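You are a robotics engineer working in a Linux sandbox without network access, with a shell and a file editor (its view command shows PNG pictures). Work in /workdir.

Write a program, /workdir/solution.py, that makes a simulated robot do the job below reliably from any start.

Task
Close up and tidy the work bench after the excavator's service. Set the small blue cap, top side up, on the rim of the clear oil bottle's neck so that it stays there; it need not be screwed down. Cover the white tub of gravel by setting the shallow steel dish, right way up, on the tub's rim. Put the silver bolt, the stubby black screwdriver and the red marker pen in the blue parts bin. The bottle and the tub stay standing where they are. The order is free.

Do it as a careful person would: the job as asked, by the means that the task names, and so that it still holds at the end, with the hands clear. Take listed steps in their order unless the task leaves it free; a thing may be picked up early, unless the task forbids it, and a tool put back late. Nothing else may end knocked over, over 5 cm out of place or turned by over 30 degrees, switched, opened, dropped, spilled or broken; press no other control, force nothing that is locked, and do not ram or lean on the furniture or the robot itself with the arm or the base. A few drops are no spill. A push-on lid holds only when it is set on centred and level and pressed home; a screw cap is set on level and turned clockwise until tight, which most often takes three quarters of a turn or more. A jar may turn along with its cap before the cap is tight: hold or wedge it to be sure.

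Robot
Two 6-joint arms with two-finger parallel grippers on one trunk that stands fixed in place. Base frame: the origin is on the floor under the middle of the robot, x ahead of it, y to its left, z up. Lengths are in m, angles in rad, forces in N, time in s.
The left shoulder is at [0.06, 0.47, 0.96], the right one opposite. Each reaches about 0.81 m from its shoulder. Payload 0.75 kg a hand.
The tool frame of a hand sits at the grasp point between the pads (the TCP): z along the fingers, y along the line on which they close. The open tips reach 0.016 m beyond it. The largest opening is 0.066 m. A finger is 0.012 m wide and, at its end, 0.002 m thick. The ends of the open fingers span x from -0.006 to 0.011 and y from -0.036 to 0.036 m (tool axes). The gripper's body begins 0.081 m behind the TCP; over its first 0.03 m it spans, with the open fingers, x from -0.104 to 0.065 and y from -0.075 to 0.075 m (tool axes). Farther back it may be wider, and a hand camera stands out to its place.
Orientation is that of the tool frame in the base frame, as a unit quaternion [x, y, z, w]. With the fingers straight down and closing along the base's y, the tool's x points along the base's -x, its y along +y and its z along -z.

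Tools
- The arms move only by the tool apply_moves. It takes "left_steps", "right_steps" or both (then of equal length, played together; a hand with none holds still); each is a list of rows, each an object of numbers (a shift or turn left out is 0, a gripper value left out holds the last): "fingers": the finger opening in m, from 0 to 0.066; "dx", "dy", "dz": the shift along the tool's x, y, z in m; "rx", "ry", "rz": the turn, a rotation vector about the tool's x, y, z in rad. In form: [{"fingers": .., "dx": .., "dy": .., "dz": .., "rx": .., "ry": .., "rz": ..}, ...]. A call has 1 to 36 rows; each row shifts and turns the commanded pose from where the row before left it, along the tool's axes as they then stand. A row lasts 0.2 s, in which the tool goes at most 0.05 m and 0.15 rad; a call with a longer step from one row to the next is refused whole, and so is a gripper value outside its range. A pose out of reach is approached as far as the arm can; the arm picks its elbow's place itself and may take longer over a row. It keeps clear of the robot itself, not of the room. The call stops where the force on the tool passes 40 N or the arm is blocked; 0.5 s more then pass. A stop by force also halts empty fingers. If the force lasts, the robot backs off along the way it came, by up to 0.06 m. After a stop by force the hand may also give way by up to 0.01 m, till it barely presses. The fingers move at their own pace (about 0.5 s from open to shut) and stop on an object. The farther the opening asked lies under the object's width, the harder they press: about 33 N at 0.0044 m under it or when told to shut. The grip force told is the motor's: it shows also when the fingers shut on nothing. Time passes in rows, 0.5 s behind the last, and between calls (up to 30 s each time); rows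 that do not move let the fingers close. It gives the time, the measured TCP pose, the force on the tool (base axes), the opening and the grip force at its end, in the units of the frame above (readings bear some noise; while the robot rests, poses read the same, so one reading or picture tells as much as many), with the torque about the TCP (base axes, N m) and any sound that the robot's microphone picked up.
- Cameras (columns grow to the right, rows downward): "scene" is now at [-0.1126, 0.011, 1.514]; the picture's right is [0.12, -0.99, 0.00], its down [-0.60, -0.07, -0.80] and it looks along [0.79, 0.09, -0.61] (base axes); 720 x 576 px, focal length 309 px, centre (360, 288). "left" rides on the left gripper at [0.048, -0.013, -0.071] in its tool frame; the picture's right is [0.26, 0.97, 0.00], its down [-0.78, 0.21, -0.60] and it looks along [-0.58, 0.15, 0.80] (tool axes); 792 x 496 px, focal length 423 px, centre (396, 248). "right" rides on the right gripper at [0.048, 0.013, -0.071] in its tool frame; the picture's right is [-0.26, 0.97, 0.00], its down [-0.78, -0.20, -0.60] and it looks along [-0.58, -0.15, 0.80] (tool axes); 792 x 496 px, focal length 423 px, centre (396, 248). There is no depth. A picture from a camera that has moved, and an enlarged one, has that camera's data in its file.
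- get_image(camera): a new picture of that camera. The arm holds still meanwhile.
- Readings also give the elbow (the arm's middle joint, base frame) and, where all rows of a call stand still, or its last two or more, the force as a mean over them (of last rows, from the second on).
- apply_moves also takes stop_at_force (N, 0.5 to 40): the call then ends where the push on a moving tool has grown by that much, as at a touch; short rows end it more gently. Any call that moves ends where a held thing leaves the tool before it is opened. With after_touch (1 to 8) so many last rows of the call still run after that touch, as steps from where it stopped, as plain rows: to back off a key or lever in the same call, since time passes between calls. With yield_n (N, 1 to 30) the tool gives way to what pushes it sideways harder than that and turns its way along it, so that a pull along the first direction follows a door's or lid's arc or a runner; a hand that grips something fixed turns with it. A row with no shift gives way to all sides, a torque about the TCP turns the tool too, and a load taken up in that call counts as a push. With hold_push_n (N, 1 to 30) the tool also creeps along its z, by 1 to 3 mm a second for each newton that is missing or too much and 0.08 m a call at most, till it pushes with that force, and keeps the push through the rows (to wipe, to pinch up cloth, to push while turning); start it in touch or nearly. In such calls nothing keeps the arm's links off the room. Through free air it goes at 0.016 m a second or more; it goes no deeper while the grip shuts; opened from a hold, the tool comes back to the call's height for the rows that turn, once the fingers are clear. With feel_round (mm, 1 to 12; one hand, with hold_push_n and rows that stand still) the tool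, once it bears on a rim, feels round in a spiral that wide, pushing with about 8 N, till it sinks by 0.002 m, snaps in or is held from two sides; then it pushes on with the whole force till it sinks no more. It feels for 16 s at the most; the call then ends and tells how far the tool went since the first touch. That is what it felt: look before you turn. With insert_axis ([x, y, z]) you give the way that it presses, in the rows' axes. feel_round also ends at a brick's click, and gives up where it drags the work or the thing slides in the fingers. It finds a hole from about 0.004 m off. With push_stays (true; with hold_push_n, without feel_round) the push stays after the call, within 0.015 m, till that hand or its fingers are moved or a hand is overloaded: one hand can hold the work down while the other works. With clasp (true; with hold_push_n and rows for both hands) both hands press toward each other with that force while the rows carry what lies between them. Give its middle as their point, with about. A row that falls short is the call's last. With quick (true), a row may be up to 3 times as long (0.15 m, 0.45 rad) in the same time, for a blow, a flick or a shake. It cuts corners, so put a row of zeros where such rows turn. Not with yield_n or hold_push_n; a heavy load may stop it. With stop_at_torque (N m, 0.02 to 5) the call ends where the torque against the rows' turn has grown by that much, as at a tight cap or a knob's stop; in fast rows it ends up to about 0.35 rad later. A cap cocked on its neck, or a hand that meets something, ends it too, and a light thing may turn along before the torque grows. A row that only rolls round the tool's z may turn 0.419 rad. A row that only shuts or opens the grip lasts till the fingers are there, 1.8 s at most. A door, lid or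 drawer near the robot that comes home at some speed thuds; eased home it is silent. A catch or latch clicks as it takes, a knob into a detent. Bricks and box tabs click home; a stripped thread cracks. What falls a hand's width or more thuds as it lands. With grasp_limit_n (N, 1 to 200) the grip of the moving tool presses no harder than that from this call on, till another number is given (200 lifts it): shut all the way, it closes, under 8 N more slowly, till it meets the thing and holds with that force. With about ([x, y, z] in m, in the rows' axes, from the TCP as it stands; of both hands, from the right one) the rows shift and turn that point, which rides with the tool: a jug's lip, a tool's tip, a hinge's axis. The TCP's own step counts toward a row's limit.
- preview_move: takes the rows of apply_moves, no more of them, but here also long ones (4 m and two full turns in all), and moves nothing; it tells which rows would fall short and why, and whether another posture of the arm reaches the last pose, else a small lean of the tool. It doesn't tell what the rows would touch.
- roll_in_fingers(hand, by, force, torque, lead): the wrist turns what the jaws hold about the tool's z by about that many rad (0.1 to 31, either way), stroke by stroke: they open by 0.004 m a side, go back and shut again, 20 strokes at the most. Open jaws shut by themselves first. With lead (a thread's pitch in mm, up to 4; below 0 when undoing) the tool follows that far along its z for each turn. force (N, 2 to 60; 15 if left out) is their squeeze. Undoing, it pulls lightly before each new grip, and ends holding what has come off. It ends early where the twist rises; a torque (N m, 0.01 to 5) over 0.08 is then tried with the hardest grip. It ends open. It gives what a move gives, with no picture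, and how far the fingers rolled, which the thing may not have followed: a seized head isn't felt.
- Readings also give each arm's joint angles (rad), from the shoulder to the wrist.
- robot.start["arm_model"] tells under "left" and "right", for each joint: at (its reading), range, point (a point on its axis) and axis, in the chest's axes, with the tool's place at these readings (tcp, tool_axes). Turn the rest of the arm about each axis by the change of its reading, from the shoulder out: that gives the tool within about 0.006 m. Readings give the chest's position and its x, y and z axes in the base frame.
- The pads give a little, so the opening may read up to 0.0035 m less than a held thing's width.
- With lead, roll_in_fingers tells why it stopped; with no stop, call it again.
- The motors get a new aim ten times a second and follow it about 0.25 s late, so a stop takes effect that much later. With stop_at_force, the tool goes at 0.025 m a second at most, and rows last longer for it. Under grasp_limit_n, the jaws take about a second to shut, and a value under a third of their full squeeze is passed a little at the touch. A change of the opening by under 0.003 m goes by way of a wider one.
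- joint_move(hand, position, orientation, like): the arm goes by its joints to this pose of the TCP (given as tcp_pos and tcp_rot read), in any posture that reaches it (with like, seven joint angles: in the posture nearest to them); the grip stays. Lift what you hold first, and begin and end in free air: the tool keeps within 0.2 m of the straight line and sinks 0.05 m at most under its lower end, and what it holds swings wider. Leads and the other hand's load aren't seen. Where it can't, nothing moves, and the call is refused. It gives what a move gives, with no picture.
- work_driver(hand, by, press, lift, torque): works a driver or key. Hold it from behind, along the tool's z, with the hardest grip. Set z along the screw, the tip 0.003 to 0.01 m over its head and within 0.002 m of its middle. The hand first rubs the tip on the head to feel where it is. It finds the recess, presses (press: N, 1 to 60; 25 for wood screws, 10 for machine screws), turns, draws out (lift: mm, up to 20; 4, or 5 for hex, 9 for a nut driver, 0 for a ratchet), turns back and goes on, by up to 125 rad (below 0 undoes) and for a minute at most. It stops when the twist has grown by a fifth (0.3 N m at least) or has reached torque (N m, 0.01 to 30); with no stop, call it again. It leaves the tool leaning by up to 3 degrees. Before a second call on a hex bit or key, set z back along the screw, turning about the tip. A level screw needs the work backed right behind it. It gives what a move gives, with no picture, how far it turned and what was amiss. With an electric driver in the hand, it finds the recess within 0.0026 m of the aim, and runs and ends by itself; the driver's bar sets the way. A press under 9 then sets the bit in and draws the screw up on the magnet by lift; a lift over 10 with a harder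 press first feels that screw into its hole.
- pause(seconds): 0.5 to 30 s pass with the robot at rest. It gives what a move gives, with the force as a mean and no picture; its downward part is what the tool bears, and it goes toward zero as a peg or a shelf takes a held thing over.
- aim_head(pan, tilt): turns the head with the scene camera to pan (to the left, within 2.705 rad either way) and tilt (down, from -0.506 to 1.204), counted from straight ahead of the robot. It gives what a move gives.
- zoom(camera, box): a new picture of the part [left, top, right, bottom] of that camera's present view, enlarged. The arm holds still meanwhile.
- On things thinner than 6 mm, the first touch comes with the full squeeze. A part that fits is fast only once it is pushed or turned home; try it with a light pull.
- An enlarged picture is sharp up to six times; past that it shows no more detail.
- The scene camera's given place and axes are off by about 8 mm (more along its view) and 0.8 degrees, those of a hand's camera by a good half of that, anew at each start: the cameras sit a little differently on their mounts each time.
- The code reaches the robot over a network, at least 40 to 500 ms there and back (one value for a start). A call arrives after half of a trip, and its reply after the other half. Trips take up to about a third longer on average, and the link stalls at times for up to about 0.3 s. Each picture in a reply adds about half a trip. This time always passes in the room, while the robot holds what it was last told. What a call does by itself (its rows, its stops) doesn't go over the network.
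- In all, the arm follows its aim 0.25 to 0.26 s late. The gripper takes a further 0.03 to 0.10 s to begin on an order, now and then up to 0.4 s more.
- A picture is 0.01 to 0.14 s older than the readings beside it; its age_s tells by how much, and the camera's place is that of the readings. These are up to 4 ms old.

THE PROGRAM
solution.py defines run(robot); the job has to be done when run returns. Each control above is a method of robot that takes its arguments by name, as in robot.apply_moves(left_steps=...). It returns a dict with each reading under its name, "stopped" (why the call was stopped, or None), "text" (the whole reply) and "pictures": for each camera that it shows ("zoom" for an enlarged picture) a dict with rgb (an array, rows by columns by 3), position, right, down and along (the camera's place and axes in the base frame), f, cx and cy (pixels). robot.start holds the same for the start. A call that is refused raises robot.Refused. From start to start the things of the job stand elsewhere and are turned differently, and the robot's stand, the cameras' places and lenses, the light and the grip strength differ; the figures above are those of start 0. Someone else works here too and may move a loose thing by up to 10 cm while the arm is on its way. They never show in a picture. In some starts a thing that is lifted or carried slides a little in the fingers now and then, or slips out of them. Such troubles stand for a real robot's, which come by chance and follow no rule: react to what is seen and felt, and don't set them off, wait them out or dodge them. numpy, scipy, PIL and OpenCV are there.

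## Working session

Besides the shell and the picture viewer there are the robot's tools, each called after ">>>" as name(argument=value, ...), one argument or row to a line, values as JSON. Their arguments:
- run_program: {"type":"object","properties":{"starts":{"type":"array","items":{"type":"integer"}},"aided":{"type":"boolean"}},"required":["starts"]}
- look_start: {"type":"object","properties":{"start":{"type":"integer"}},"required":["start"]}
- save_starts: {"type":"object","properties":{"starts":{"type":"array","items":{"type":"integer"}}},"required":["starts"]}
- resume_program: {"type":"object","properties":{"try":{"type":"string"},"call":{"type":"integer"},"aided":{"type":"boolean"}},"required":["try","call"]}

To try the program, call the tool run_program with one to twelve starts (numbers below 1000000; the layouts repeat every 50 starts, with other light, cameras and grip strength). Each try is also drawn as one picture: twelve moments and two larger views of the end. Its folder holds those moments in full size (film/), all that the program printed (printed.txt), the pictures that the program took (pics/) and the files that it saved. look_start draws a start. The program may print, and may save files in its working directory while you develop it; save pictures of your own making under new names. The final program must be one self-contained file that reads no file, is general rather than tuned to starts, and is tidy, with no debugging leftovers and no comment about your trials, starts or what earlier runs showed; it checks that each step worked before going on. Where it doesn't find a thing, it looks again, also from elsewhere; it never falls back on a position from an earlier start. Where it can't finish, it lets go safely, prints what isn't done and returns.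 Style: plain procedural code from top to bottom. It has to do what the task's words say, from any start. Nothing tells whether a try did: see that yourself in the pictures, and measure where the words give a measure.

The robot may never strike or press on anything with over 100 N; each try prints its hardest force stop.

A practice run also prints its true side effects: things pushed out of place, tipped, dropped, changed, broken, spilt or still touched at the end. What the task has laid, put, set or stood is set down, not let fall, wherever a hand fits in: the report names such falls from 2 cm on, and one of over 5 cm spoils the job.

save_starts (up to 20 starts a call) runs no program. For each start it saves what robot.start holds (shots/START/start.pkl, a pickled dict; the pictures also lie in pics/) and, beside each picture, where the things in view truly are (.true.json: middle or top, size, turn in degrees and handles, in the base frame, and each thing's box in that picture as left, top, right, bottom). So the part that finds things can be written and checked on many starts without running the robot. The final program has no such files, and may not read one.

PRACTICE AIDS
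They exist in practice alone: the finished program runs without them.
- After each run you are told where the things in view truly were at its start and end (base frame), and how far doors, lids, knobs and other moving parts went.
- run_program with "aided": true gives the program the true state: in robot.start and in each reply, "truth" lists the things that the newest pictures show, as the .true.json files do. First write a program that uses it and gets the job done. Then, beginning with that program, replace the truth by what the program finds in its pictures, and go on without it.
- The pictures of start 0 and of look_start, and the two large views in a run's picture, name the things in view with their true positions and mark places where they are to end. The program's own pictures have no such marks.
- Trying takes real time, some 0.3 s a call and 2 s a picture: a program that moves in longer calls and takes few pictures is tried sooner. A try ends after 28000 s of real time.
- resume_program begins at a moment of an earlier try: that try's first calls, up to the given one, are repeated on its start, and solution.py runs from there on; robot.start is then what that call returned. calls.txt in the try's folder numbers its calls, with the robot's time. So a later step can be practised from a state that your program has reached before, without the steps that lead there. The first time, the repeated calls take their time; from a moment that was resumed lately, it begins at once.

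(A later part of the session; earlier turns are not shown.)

View /tmp/m.png

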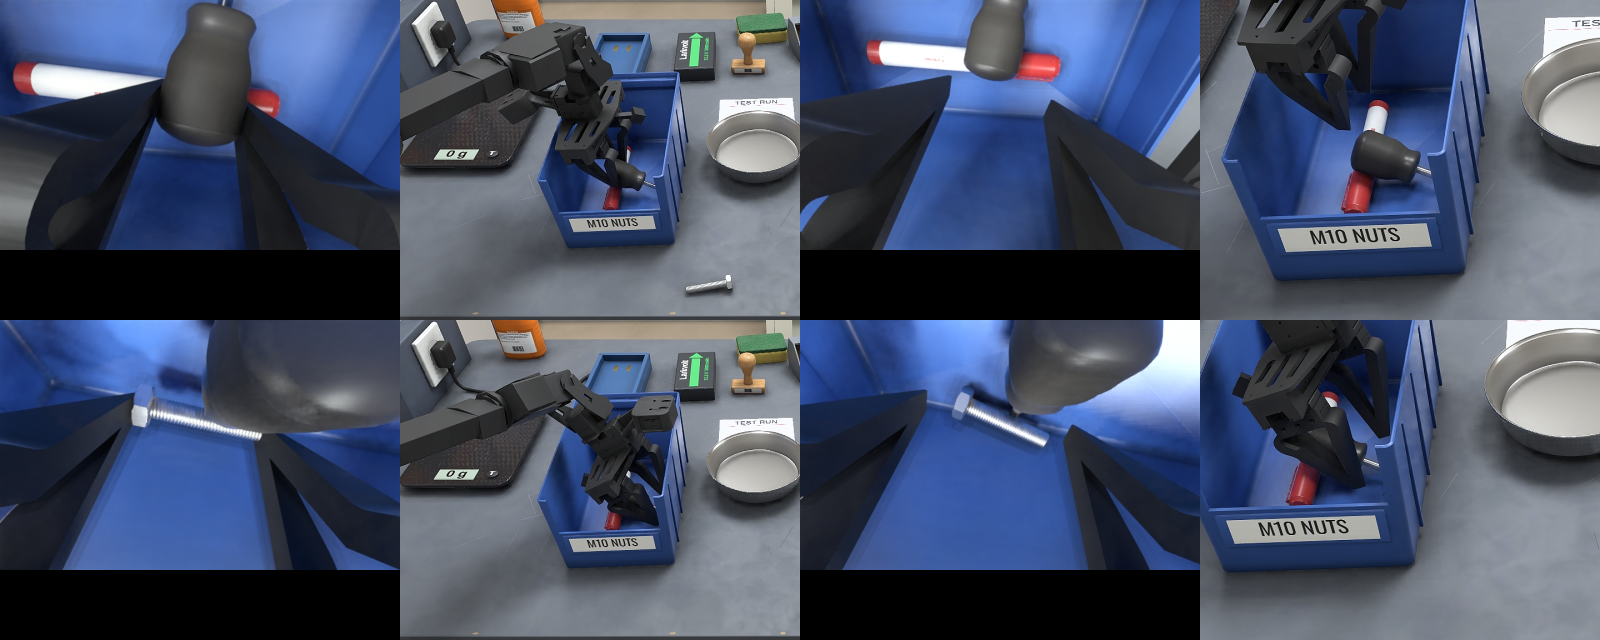

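```bash
cd /workdir/dev; wc -l parts/*.py; cat /tmp/plan24.txt | cut -c1-220 | head -120
```

```text
   24 parts/00_head.py
   79 parts/10_geometry.py
  141 parts/20_arm.py
  179 parts/30_calib.py
  126 parts/40_shapes.py
  279 parts/50_see.py
  119 parts/55_track.py
  144 parts/60_plan.py
   99 parts/70_move.py
  197 parts/80_job.py
 1387 total
24 | mark l 3.6 f14 | scre l 1.1 f 3 | bolt l 2.9 f14 | dish r 0.7 | cap r 0.1 19s
```

```bash
cd /workdir/dev; cat parts/00_head.py parts/10_geometry.py parts/20_arm.py
```

```text
"""Close up and tidy the work bench: cap on the bottle, dish on the tub, small things in the bin.

Poses are 4 x 4 matrices in the base frame; most helpers also take whole arrays of them.
"""
from itertools import product
from types import SimpleNamespace

import cv2
import numpy as np
from scipy import ndimage
from scipy.optimize import least_squares
from scipy.spatial import ConvexHull
from scipy.spatial.transform import Rotation

X, Y, Z = 0, 1, 2
HANDS = ("left", "right")
BENCH = 0.9
BENCH_SPAN = ((0.15, 0.85), (-0.75, 0.75))


class Setback(Exception):
    """A step did not go as planned; the text says how."""


# ---------------------------------------------------------------- geometry

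def shift(x=0.0, y=0.0, z=0.0):
    offset = np.stack(np.broadcast_arrays(x, y, z), -1)
    pose = np.tile(np.eye(4), offset.shape[:-1] + (1, 1))
    pose[..., :3, 3] = offset
    return pose


def spin(axis, angle):
    i, j = (axis + 1) % 3, (axis + 2) % 3
    pose = np.tile(np.eye(4), np.shape(angle) + (1, 1))
    pose[..., i, i] = pose[..., j, j] = np.cos(angle)
    pose[..., j, i] = np.sin(angle)
    pose[..., i, j] = -np.sin(angle)
    return pose


def make_pose(position, rotation):
    pose = shift(*np.moveaxis(np.asarray(position, float), -1, 0))
    pose[..., :3, :3] = rotation.as_matrix()
    return pose


def nudge(step):
    """The pose that shifts by step[:3] and turns by the rotation vector step[3:]."""
    step = np.asarray(step, float)
    return make_pose(step[..., :3], Rotation.from_rotvec(step[..., 3:]))


def step_between(start, end):
    """The inverse of nudge: what leads from one pose to the other, in the first one's axes."""
    change = np.linalg.inv(start) @ end
    return np.concatenate([change[..., :3, 3], Rotation.from_matrix(change[..., :3, :3]).as_rotvec()], -1)


def carried(pose, points):
    return points @ np.swapaxes(pose[..., :3, :3], -1, -2) + pose[..., None, :3, 3]


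def length(vectors):
    return np.sqrt(np.sum(np.square(vectors), -1))


def lattice(*axes):
    return np.stack(np.meshgrid(*axes, indexing="ij"), -1)


def project(view, points):
    local = (points - view.pose[:3, 3]) @ view.pose[:3, :3]
    return view.centre + view.f * local[..., :2] / np.maximum(local[..., 2:], 1e-4)


def sight(view, pixels):
    """The directions of pixels in the camera's own axes."""
    slope = (pixels - view.centre) / view.f
    return np.concatenate([slope, np.ones_like(slope[..., :1])], -1)


def meet_level(camera, directions, height):
    """Where lines of sight from a camera pose meet the level plane at this height."""
    origin = camera[..., None, :3, 3]
    along = carried(camera, directions) - origin
    return origin + along * (height - origin[..., 2:]) / np.minimum(along[..., 2:], -1e-3)


def sample(image, pixels):
    """An image's values at a list or a table of pixels; zero outside it."""
    pixels = np.clip(pixels, -9, 9999).astype(np.float32)
    if pixels.ndim == 2:
        return ndimage.map_coordinates(image, pixels.T[::-1], order=1)
    return cv2.remap(image, pixels[..., 0], pixels[..., 1], cv2.INTER_LINEAR)


def in_frame(view, pixels, margin=2):
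    size = np.array(view.rgb.shape[1::-1])
    return np.all((pixels > margin) & (pixels < size - 1 - margin), -1)


# ---------------------------------------------------------------- the arms

SHOULDER = {"left": (0.06, 0.47, 0.96), "right": (0.06, -0.47, 0.96)}
UPPER_ARM, FOREARM, WRIST_TO_TCP = 0.30585, 0.300, 0.1997
JOINT_LOW = np.array([-1.6, -1.2, 0.0, -2.0, 0.3, -2.92])
JOINT_HIGH = np.array([1.6, 1.36, 2.6, 2.0, 2.1, 2.92])
DOWN = spin(Y, np.pi)
FULL_GAP = 0.066
JOINT_SAG = np.array([0, 0.01, 0.005, 0, 0, 0])


def arm_frames(hand, joints):
    """The poses of the elbow, the wrist and the tool."""
    waist, shoulder, elbow, twist, bend, roll = np.moveaxis(joints, -1, 0)
    upper = shift(*SHOULDER[hand]) @ spin(Z, waist) @ spin(Y, shoulder) @ shift(z=UPPER_ARM)
    fore = upper @ spin(Y, elbow) @ shift(z=FOREARM)
    return upper, fore, fore @ spin(Z, twist) @ spin(Y, bend) @ spin(Z, roll) @ shift(z=WRIST_TO_TCP)


def wrist_offset(hand, tool):
    return tool[..., :3, 3] - WRIST_TO_TCP * tool[..., :3, Z] - SHOULDER[hand]


def arm_joints(hand, tool):
    """The joint angles, elbow up, that bring the tool to this pose or as near as they can."""
    wrist = wrist_offset(hand, tool)
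    cosine = (length(wrist) ** 2 - UPPER_ARM ** 2 - FOREARM ** 2) / (2 * UPPER_ARM * FOREARM)
    elbow = np.arccos(np.clip(cosine, -1, 1))
    shoulder = (np.arctan2(length(wrist[..., :2]), wrist[..., Z])
                - np.arctan2(FOREARM * np.sin(elbow), UPPER_ARM + FOREARM * np.cos(elbow)))
    waist = np.arctan2(wrist[..., Y], wrist[..., X])
    rest = spin(Y, -shoulder - elbow) @ spin(Z, -waist) @ tool
    return np.stack([waist, shoulder, elbow, np.arctan2(rest[..., 1, 2], rest[..., 0, 2]),
                     np.arccos(np.clip(rest[..., 2, 2], -1, 1)),
                     np.arctan2(rest[..., 2, 1], -rest[..., 2, 0])], -1)


def true_tool(arm, joints):
    """Where the tool really is at these joint readings, by the arm's calibrated errors."""
    return shift(*arm.error[6:9]) @ arm_frames(arm.hand, joints + arm.error[:6])[2]


def joints_for(arm, tool):
    """The joint readings at which the tool really is at this pose."""
    return arm_joints(arm.hand, shift(*-arm.error[6:9]) @ tool) - arm.error[:6]


def tool_now(arm):
    return true_tool(arm, arm.joints)


def read_tool(reply, hand):
    return make_pose(reply[hand + "_tcp_pos"], Rotation.from_quat(reply[hand + "_tcp_rot"]))


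def new_arm(hand, start):
    tool = read_tool(start, hand)
    joints = arm_joints(hand, tool)
    return SimpleNamespace(hand=hand, joints=joints, command=joints,
                           gap=start[hand + "_finger_gap"], error=np.zeros(15), sightings=[],
                           mount=np.linalg.inv(tool) @ new_view(start["pictures"][hand]).pose,
                           bench=None, load=None, load_pose=None)


def play(world, arm, rows):
    """Send rows to one arm and take in the readings."""
    try:
        reply = world.robot.apply_moves(**{arm.hand + "_steps": rows})
    except world.robot.Refused as refusal:
        raise Setback(f"a move of the {arm.hand} arm was refused: {refusal}") from refusal
    arm.joints = arm_joints(arm.hand, read_tool(reply, arm.hand))
    arm.gap = reply[arm.hand + "_finger_gap"]
    if reply["stopped"]:
        arm.command = arm.joints
        raise Setback(f"the {arm.hand} arm was stopped: {reply['stopped']}")


def slack(joints):
    """How far friction lets each joint trail its command; at the shoulder this grows with the reach."""
    reach = UPPER_ARM * np.sin(joints[1]) + FOREARM * np.sin(joints[1] + joints[2])
    return np.array([2, 2 + 34 * reach, 6, 2, 2, 2]) / 1000


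def rows_along(hand, commands, speed):
    """Evenly paced rows for apply_moves that lead through these joint commands."""
    tools = arm_frames(hand, commands)[2]
    steps = step_between(tools[:-1], tools[1:])
    sizes = [length(steps[:, :3]), 0.35 * length(steps[:, 3:]), 0.3 * length(np.diff(commands, axis=0))]
    travel = np.r_[0, np.cumsum(np.max(sizes, 0) + 1e-9)]
    count = int(travel[-1] / (0.2 * speed)) + 1
    shares = np.ones(count) if count < 4 else np.r_[0.3, 0.7, np.ones(count - 2), 0.7, 0.3]
    marks = np.r_[0, np.cumsum(shares)] * travel[-1] / count
    tools = arm_frames(hand, np.stack([np.interp(marks, travel, column) for column in commands.T], -1))[2]
    return [dict(zip(("dx", "dy", "dz", "rx", "ry", "rz"), step))
            for step in step_between(tools[:-1], tools[1:]).tolist()]


def follow(world, arm, path, speed):
    """Move through these joint readings, leading each joint by its slack in its way of turning."""
    commands, heading = [arm.command], np.zeros(6)
    turned_at = farthest = arm.joints
    for joints in path:
        turning = (np.abs(joints - farthest) > 0.001) & (np.sign(joints - farthest) != heading)
        heading = np.where(turning, np.sign(joints - farthest), heading)
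        turned_at = np.where(turning, farthest, turned_at)
        farthest = np.where((joints - farthest) * heading > 0, joints, farthest)
        commands.append(np.where(heading == 0, arm.command, joints - JOINT_SAG + heading * slack(joints)))
    rows = rows_along(arm.hand, np.array(commands), speed)
    for first in range(0, len(rows), 36):
        play(world, arm, rows[first:first + 36])
    # Moves are relative, so the command that the robot really holds is inferred from the readings.
    lead, limit = commands[-1] + JOINT_SAG - arm.joints, slack(arm.joints)
    sliding = (arm.joints - turned_at) * heading > 0.003
    lead = np.where(sliding, 0.25 * lead + 0.75 * heading * limit, np.clip(lead, -limit, limit))
    arm.command = arm.joints - JOINT_SAG + lead


def straight(arm, start, end):
    """The joint readings along a straight line between two tool poses."""
    step = step_between(start, end)
    count = int(max(length(step[:3]) / 0.006, length(step[3:]) / 0.04)) + 1
    return joints_for(arm, start @ nudge(np.linspace(0, 1, count + 1)[1:, None] * step))


def move_straight(world, arm, tool, speed=0.05):
    follow(world, arm, straight(arm, tool_now(arm), tool), speed)


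def settle(world, arm, tool, within):
    """Bring the tool to a pose close by, and correct it until the readings agree."""
    for attempt in range(6):
        miss = step_between(tool_now(arm), tool)
        if length(miss[:3]) < within * (1 + attempt / 8) and length(miss[3:]) < 0.03:
            return
        move_straight(world, arm, tool)


def set_fingers(world, arm, gap):
    play(world, arm, [{"fingers": float(gap)}])
```

```bash
cd /workdir/dev; cat parts/30_calib.py parts/40_shapes.py; ps aux | grep python | head
```

```text
# ---------------------------------------------------------------- cameras and calibration
# The given places of the cameras and the arms' readings are off by up to centimetres. The cloudy
# pattern of the bench top is matched between the scene camera and the hand cameras, and those
# errors are solved for.

MAP_STEP = 0.0015
MAP_GRID = lattice(np.arange(0.15, 0.95, MAP_STEP), np.arange(-0.85, 0.85, MAP_STEP), BENCH)[:, :, 0]
PATCH = 12
MATCHES_KEPT = 48
SCENE_SPREAD = np.repeat([0.008, 0.014], 3)
# An arm's errors: six joint offsets, the shift of its base, the shift and turn of its camera.
ARM_SPREAD = np.r_[0.012, 0.006, 0.006, np.repeat([0.035, 0.005], 3), 0.003, 0.003, 0.008, np.full(3, 0.006)]


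def new_view(picture):
    axes = np.array([picture["right"], picture["down"], picture["along"]], float).T
    return SimpleNamespace(rgb=picture["rgb"], f=picture["f"], arm=None, bench=None,
                           centre=np.array([picture["cx"], picture["cy"]]) - 0.5,
                           pose=make_pose(picture["position"], Rotation.from_matrix(axes)))


def scene_camera(world):
    return world.scene_given @ nudge(world.scene_error)


def hand_camera(arm, joints):
    return true_tool(arm, joints) @ arm.mount @ nudge(arm.error[9:])


def shows_bench(view, points):
    near = length(points - view.pose[:3, 3]) < 3.5 * (view.pose[2, 3] - BENCH)
    return near & in_frame(view, project(view, points))


def bench_pattern(view, grid):
    """The fine pattern of the bare bench top at the grid's points, and where the view shows it."""
    bare = shows_bench(view, grid)
    blur = max(0.4 * view.f * MAP_STEP / np.median(length(grid[bare] - view.pose[:3, 3])), 0.3)
    colour = np.log(sample(cv2.GaussianBlur(view.rgb.astype(np.float32), (0, 0), blur), project(view, grid)) + 5)
    light = colour.mean(-1)
    slope = np.hypot(*np.gradient(cv2.GaussianBlur(light, (0, 0), 1.0)))
    bare &= (light > np.log(50)) & (light < np.log(250)) & (slope < 0.02)
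    bare &= np.abs(colour[..., 2] - colour[..., 0] - 0.1) < 0.35
    bare = cv2.erode(bare.astype(np.float32), np.ones((5, 5)))

    def local_mean(values, size):
        return cv2.GaussianBlur(values * bare, (0, 0), size) / (cv2.GaussianBlur(bare, (0, 0), size) + 1e-6)

    pattern = (local_mean(light, 0.8) - local_mean(light, 3)) * bare
    return pattern / (np.sqrt(local_mean(pattern ** 2, 5)) + 1e-3), bare


def peak_offset(before, peak, after):
    return 0.5 * (before - after) / np.minimum(before - 2 * peak + after, -1e-9)


def mapped_to_bench(world, points):
    """The map is drawn by the scene camera's given pose; this is where its points really lie."""
    return meet_level(scene_camera(world), carried(np.linalg.inv(world.scene_given), points), BENCH)


def match_bench(world, view, reach):
    """Lines of sight of a hand view, each with the point of the bench map that it shows."""
    shown = np.argwhere(shows_bench(view, mapped_to_bench(world, MAP_GRID[::8, ::8]))) * 8
    if len(shown) < 60:
        return None
    low, high = shown.min(0), shown.max(0)
    grid = mapped_to_bench(world, MAP_GRID[low[0]:high[0] + 1, low[1]:high[1] + 1])
    pattern, bare = bench_pattern(view, grid)
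    bench_map = np.pad(world.bench_map, reach)[low[0]:, low[1]:]
    stride = int(np.clip(np.sqrt(bare.sum() / 350), 5, 20))
    cover = cv2.blur(bare, (2 * PATCH, 2 * PATCH))[PATCH:-PATCH:stride, PATCH:-PATCH:stride]
    cells, found = [], []
    for i, j in np.argwhere(cover > 0.65) * stride:
        patch = pattern[i:i + 2 * PATCH, j:j + 2 * PATCH]
        area = bench_map[i:i + 2 * (PATCH + reach), j:j + 2 * (PATCH + reach)]
        score = cv2.matchTemplate(area, patch, cv2.TM_CCORR) / (np.sum(patch ** 2) + 1e-6)
        a, b = np.unravel_index(score.argmax(), score.shape)
        if score[a, b] > 0.3 and 0 < min(a, b) and max(a, b) < 2 * reach:
            cells.append((i + PATCH, j + PATCH))
            found.append((i + PATCH - reach + a + peak_offset(*score[a - 1:a + 2, b]),
                          j + PATCH - reach + b + peak_offset(*score[a, b - 1:b + 2])))
    if len(cells) < 20:
        return None
    cells, found = np.array(cells), np.array(found)
    agree = np.flatnonzero(cv2.findHomography(cells.astype(float), found, cv2.RANSAC, 1.5, maxIters=5000)[1])
    if len(agree) < max(20, (0.5 if reach < PATCH else 0.12) * len(cells)):
        return None
    kept = agree[np.linspace(0, len(agree) - 1, MATCHES_KEPT).astype(int)]
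    return SimpleNamespace(joints=view.joints, weight=min(np.sqrt(len(agree)) * stride / 140, 1),
                           directions=sight(view, project(view, grid[tuple(cells[kept].T)])),
                           points=MAP_GRID[low[0], low[1], :2] + found[kept] * MAP_STEP)


def calibrate(world, arms, with_scene=False):
    """Fit the errors of these arms, and maybe of the scene camera, to all bench matches so far."""
    data = [{key: np.array([vars(seen)[key] for seen in arm.sightings])
             for key in ("joints", "directions", "points", "weight")} for arm in arms]
    spread = np.concatenate([ARM_SPREAD] * len(arms) + [SCENE_SPREAD] * with_scene)

    def misfit(scaled):
        errors = scaled * spread
        if with_scene:
            world.scene_error = errors[-6:]
        parts = [scaled]
        for index, (arm, seen) in enumerate(zip(arms, data)):
            arm.error = errors[15 * index:15 * index + 15]
            points = meet_level(hand_camera(arm, seen["joints"]), seen["directions"], BENCH)
            mapped = meet_level(world.scene_given, carried(np.linalg.inv(scene_camera(world)), points), BENCH)
            miss = (mapped[..., :2] - seen["points"]) / 0.001
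            tamed = miss / (1 + length(miss)[..., None] ** 2) ** 0.25
            parts.append((tamed * seen["weight"][:, None, None]).ravel())
        return np.concatenate(parts)

    start = np.concatenate([arm.error for arm in arms] + [world.scene_error] * with_scene)
    misfit(least_squares(misfit, start / spread, ftol=1e-4, max_nfev=25).x)


def register(world, view, reach):
    """Match a hand view to the bench map and refine its arm's calibration by it."""
    view.pose = hand_camera(view.arm, view.joints)
    seen = match_bench(world, view, reach)
    if seen is not None:
        view.arm.sightings = [old for old in view.arm.sightings if old.joints is not view.joints] + [seen]
        calibrate(world, [view.arm])
        view.pose = hand_camera(view.arm, view.joints)


def bench_colour(view, usual=None):
    """The logarithm of the bench top's colour in this view. A camera's tint stays, its exposure varies."""
    points = MAP_GRID[100:400:4, 150:-150:4]
    colours = np.log(sample(view.rgb, project(view, points))[shows_bench(view, points)] + 8.0)
    if usual is None:
        return np.median(colours[(np.ptp(colours, axis=1) < 0.45) & (colours.mean(1) > 4.2)], 0)
    excess = colours - usual
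    excess = excess[(np.ptp(excess, axis=1) < 0.07) & (excess.mean(1) > -0.5)]
    return usual + (np.median(excess) if len(excess) > 100 else 0)


def postures(world):
    return {hand: (arm.joints, arm.gap) for hand, arm in world.arms.items()}


def hand_view(world, arm):
    view = new_view(world.robot.get_image(camera=arm.hand)["pictures"][arm.hand])
    view.joints = arm.joints = arm_joints(arm.hand, view.pose @ np.linalg.inv(arm.mount))
    view.arm, view.postures, view.pose = arm, postures(world), hand_camera(arm, view.joints)
    return view


def scene_view(world, box):
    view = new_view(world.robot.zoom(camera="scene", box=[float(side) for side in box])["pictures"]["zoom"])
    if world.scene_given is None:
        world.scene_given = view.pose
    view.postures, view.pose = postures(world), scene_camera(world)
    return view


def scene_close_up(world, points):
    """The scene camera's picture, enlarged as far as it still shows all these points."""
    whole = new_view(world.robot.start["pictures"]["scene"])
    whole.pose, size = scene_camera(world), np.array(whole.rgb.shape[1::-1])
    pixels = project(whole, points)
    half = size / 2 * np.clip(np.max(np.ptp(pixels, axis=0) / size), 1 / 6, 1)
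    middle = np.clip((pixels.min(0) + pixels.max(0)) / 2, half, size - half)
    return scene_view(world, np.r_[middle - half, middle + half])


def bench_view(world):
    """The whole bench from the scene camera, put together from six enlarged pictures."""
    rows, columns = world.robot.start["pictures"]["scene"]["rgb"].shape[:2]
    width, height = columns / 3, rows / 3
    tiles = [[scene_view(world, (i * width, (j + 0.5) * height, (i + 1) * width, (j + 1.5) * height))
              for i in range(3)] for j in range(2)]
    view = tiles[0][0]
    view.rgb = np.vstack([np.hstack([tile.rgb for tile in row]) for row in tiles])
    return view


# ---------------------------------------------------------------- shapes and clearances
# A thing's frame has z up. It lies in the middle of the underside, or for the three long things
# in the middle of the axis, with x along it.

CAP_RADIUS, CAP_HEIGHT, CAP_HOLLOW = 0.017, 0.016, 0.01
DISH_RADIUS, DISH_HEIGHT, DISH_FOOT, DISH_FLARE = 0.0747, 0.042, 0.01, 0.28
TUB_RADIUS, TUB_HEIGHT = 0.05825, 0.085
BOTTLE_HEIGHT = 0.188
BIN_HALF, BIN_HEIGHT, BIN_FLOOR = np.array([0.117, 0.075]), 0.125, 0.005
# Upright prisms: middle along x, half length, half width, corner radius, top.
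PRISMS = {"cap": [(0, CAP_RADIUS, CAP_RADIUS, CAP_RADIUS, CAP_HEIGHT)],
          "dish": [(0, DISH_RADIUS, DISH_RADIUS, DISH_RADIUS, DISH_HEIGHT)],
          "tub": [(0, TUB_RADIUS, TUB_RADIUS, TUB_RADIUS, TUB_HEIGHT)],
          "bottle": [(0, 0.034, 0.034, 0.034, 0.16), (0, 0.017, 0.017, 0.017, BOTTLE_HEIGHT)],
          "bin": [(0, *BIN_HALF, 0.003, BIN_HEIGHT)],
          "marker": [(0, 0.0675, 0.009, 0.003, 0.009)],
          "screwdriver": [(0.02, 0.0275, 0.004, 0.003, 0.003), (-0.0215, 0.0265, 0.018, 0.008, 0.017)],
          "bolt": [(0, 0.029, 0.007, 0.003, 0.008)]}
GOALS = {"marker": "bin", "screwdriver": "bin", "bolt": "bin", "dish": "tub", "cap": "bottle"}
SEAT_HEIGHT = {"tub": TUB_HEIGHT - DISH_FOOT, "bottle": BOTTLE_HEIGHT - CAP_HOLLOW}
# How far a cover may lie aside of its seat, above it and tilted.
SEAT_TOLERANCE = {"cap": (0.004, 0.006, 0.14), "dish": (0.013, 0.006, 0.09)}
ROUND = ("cap", "dish", "tub", "bottle")
# How the long things lie on a level surface.
RESTING = {"marker": shift(z=0.009), "screwdriver": shift(z=0.013) @ spin(Y, 0.11), "bolt": shift(z=0.0073) @ spin(Y, 0.065)}


def ring(radius, height, count=24):
    return spin(Z, np.linspace(0, 2 * np.pi, count, endpoint=False))[:, :3, X] * radius + [0, 0, height]


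def rod(*sections):
    """Points round an axis along x, from pairs of place and radius."""
    places, radii = np.transpose(sections)
    between = np.union1d(places, np.arange(places[0], places[-1] - 0.007, 0.014))
    return np.vstack([ring(np.interp(place, places, radii), place, 8)[:, ::-1] for place in between])


def block(low, high, step=0.02):
    axes = [np.linspace(a, b, int(np.ceil((b - a) / step - 0.4)) + 1) for a, b in zip(low, high)]
    return lattice(*axes).reshape(-1, 3)


HULLS = {"cap": np.vstack([ring(CAP_RADIUS, 0, 8), ring(CAP_RADIUS, CAP_HEIGHT, 8)]),
         "dish": np.vstack([ring(0.045, 0, 12), ring(0.065, DISH_FOOT), ring(DISH_RADIUS, DISH_HEIGHT)]),
         "tub": np.vstack([ring(0.05, 0), ring(TUB_RADIUS, TUB_HEIGHT)]),
         "bottle": np.vstack([ring(0.033, 0), ring(0.033, 0.13), ring(0.014, BOTTLE_HEIGHT)]),
         "bin": block((*-BIN_HALF, 0), (*BIN_HALF, BIN_HEIGHT), 0.1),
         "marker": rod((-0.0675, 0.0085), (0.0675, 0.009)),
         "screwdriver": rod((-0.0475, 0.012), (-0.04, 0.017), (-0.02, 0.017), (0.004, 0.014), (0.0475, 0.003)),
         "bolt": rod((-0.029, 0.009), (-0.022, 0.009), (0.029, 0.005))}
BIN_WALLS = [block((x, y, 0), (x + 0.077, y, BIN_HEIGHT), 0.1) for x in (-0.116, -0.039, 0.039) for y in (-0.073, 0.073)]
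BIN_WALLS += [block((x, -0.073, 0), (x, 0.073, top), 0.1) for x, top in ((-0.115, BIN_HEIGHT), (0.112, 0.064))]
PAD_MIDDLE, TIP = 0.0025, 0.016
FINGER = np.array([(x, y, z) for z in (TIP, 0.003, -0.012, -0.027, -0.042, -0.058)
                   for x in (np.interp(z, (-0.05, TIP), (-0.029, -0.004)), np.interp(z, (-0.05, TIP), (0.033, 0.009)))
                   for y in (0, np.interp(z, (-0.04, TIP), (0.027, 0.003)))])
HAND_PARTS = [block((-0.03, -0.075, -0.1), (0.03, 0.075, -0.073)),
              block((0.043, -0.03, -0.095), (0.065, 0.03, -0.068)),
              block((-0.104, -0.024, -0.141), (-0.052, 0.024, -0.1)),
              block((-0.028, -0.028, -0.22), (0.028, 0.028, -0.125), 0.045)]
LINK = np.vstack([ring(0.04, height, 4) for height in np.linspace(0.06 - FOREARM, 0, 6)])


def hand_points(gap):
    finger = FINGER + [0, gap / 2, 0]
    return np.vstack([finger, finger * [1, -1, 1], *HAND_PARTS])


def resting(name):
    return RESTING.get(name, np.eye(4))


def over_bin(world, poses):
    if "bin" not in world.things:
        return np.zeros(poses.shape[:-2], bool)
    local = carried(np.linalg.inv(world.things["bin"]), poses[..., None, :3, 3])[..., 0, :2]
    return np.all(np.abs(local) < BIN_HALF, -1)


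def edge_distance(beside, above):
    return np.sqrt(np.maximum(beside, 0) ** 2 + np.maximum(above, 0) ** 2) + np.minimum(np.maximum(beside, above), 0)


def clearance(world, points, ignore, over):
    """The least distance of each row of points from the things; below zero inside one of them.

    The bin counts as solid, except for the rows that are over it: for those, all round it is wall."""
    points = np.moveaxis(points, -1, 0).astype(np.float32)
    low, high = points.min(1).T, points.max(1).T
    least = np.full(points.shape[1], 0.05)
    for name, pose in world.things.items():
        hull = carried(pose, HULLS[name])
        near = np.all((low < hull.max(0) + 0.05) & (high > hull.min(0) - 0.05), 1)
        if name in ignore or not near.any():
            continue
        back = np.linalg.inv(pose).astype(np.float32)
        x, y, z = np.tensordot(back[:3, :3], points[..., near], 1) + back[:3, 3, None, None]
        for middle, half_length, half_width, radius, top in np.float32(PRISMS[name]):
            beside = edge_distance(np.abs(x - middle) - half_length + radius, np.abs(y) - half_width + radius) - radius
            if name == "bin":
                inward = np.minimum(half_length - 0.012 - np.abs(x), half_width - 0.005 - np.abs(y))
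                beside = np.where(over[:, None], inward - 0.02 * np.maximum(top - z, 0), beside)
            least = np.minimum(least, edge_distance(beside, z - top).min(1))
    return least


def strains(world, arm, tools, gap, load=None, load_poses=None, ignore=(), room=0.02):
    """How hard each tool pose is in several respects: 0 is at ease, 1 is the limit."""
    joints = joints_for(arm, tools)
    reach = length(wrist_offset(arm.hand, shift(*-arm.error[6:9]) @ tools))
    points = np.concatenate([carried(tools, hand_points(gap)), carried(arm_frames(arm.hand, joints)[1], LINK)], 1)
    ignore, over = (load, *ignore), over_bin(world, tools)
    terms = [(reach - 0.545) / 0.048,
             1 - np.minimum(joints - JOINT_LOW, JOINT_HIGH - joints).min(-1) / 0.15,
             1 - (clearance(world, points, ignore, over) - 0.003) / room,
             1 - (points[:, 2 * len(FINGER):, Z].min(-1) - BENCH - 0.025) / 0.03]
    if load:
        terms.append(1 - clearance(world, carried(tools @ load_poses, HULLS[load]), ignore, over) / (0.6 * room))
    return np.maximum(np.stack(terms, -1), 0)


def cost_of(terms):
    return np.sum(np.minimum(terms, 1) ** 2 + 40 * np.maximum(terms - 1, 0), -1)


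agent     3212  0.0  0.0   7696  3080 ?        S    19:59   0:00 timeout 570 python plantest.py range(24,40)
agent     3269  0.0  0.0   4320  2624 ?        S    20:00   0:00 grep python
```

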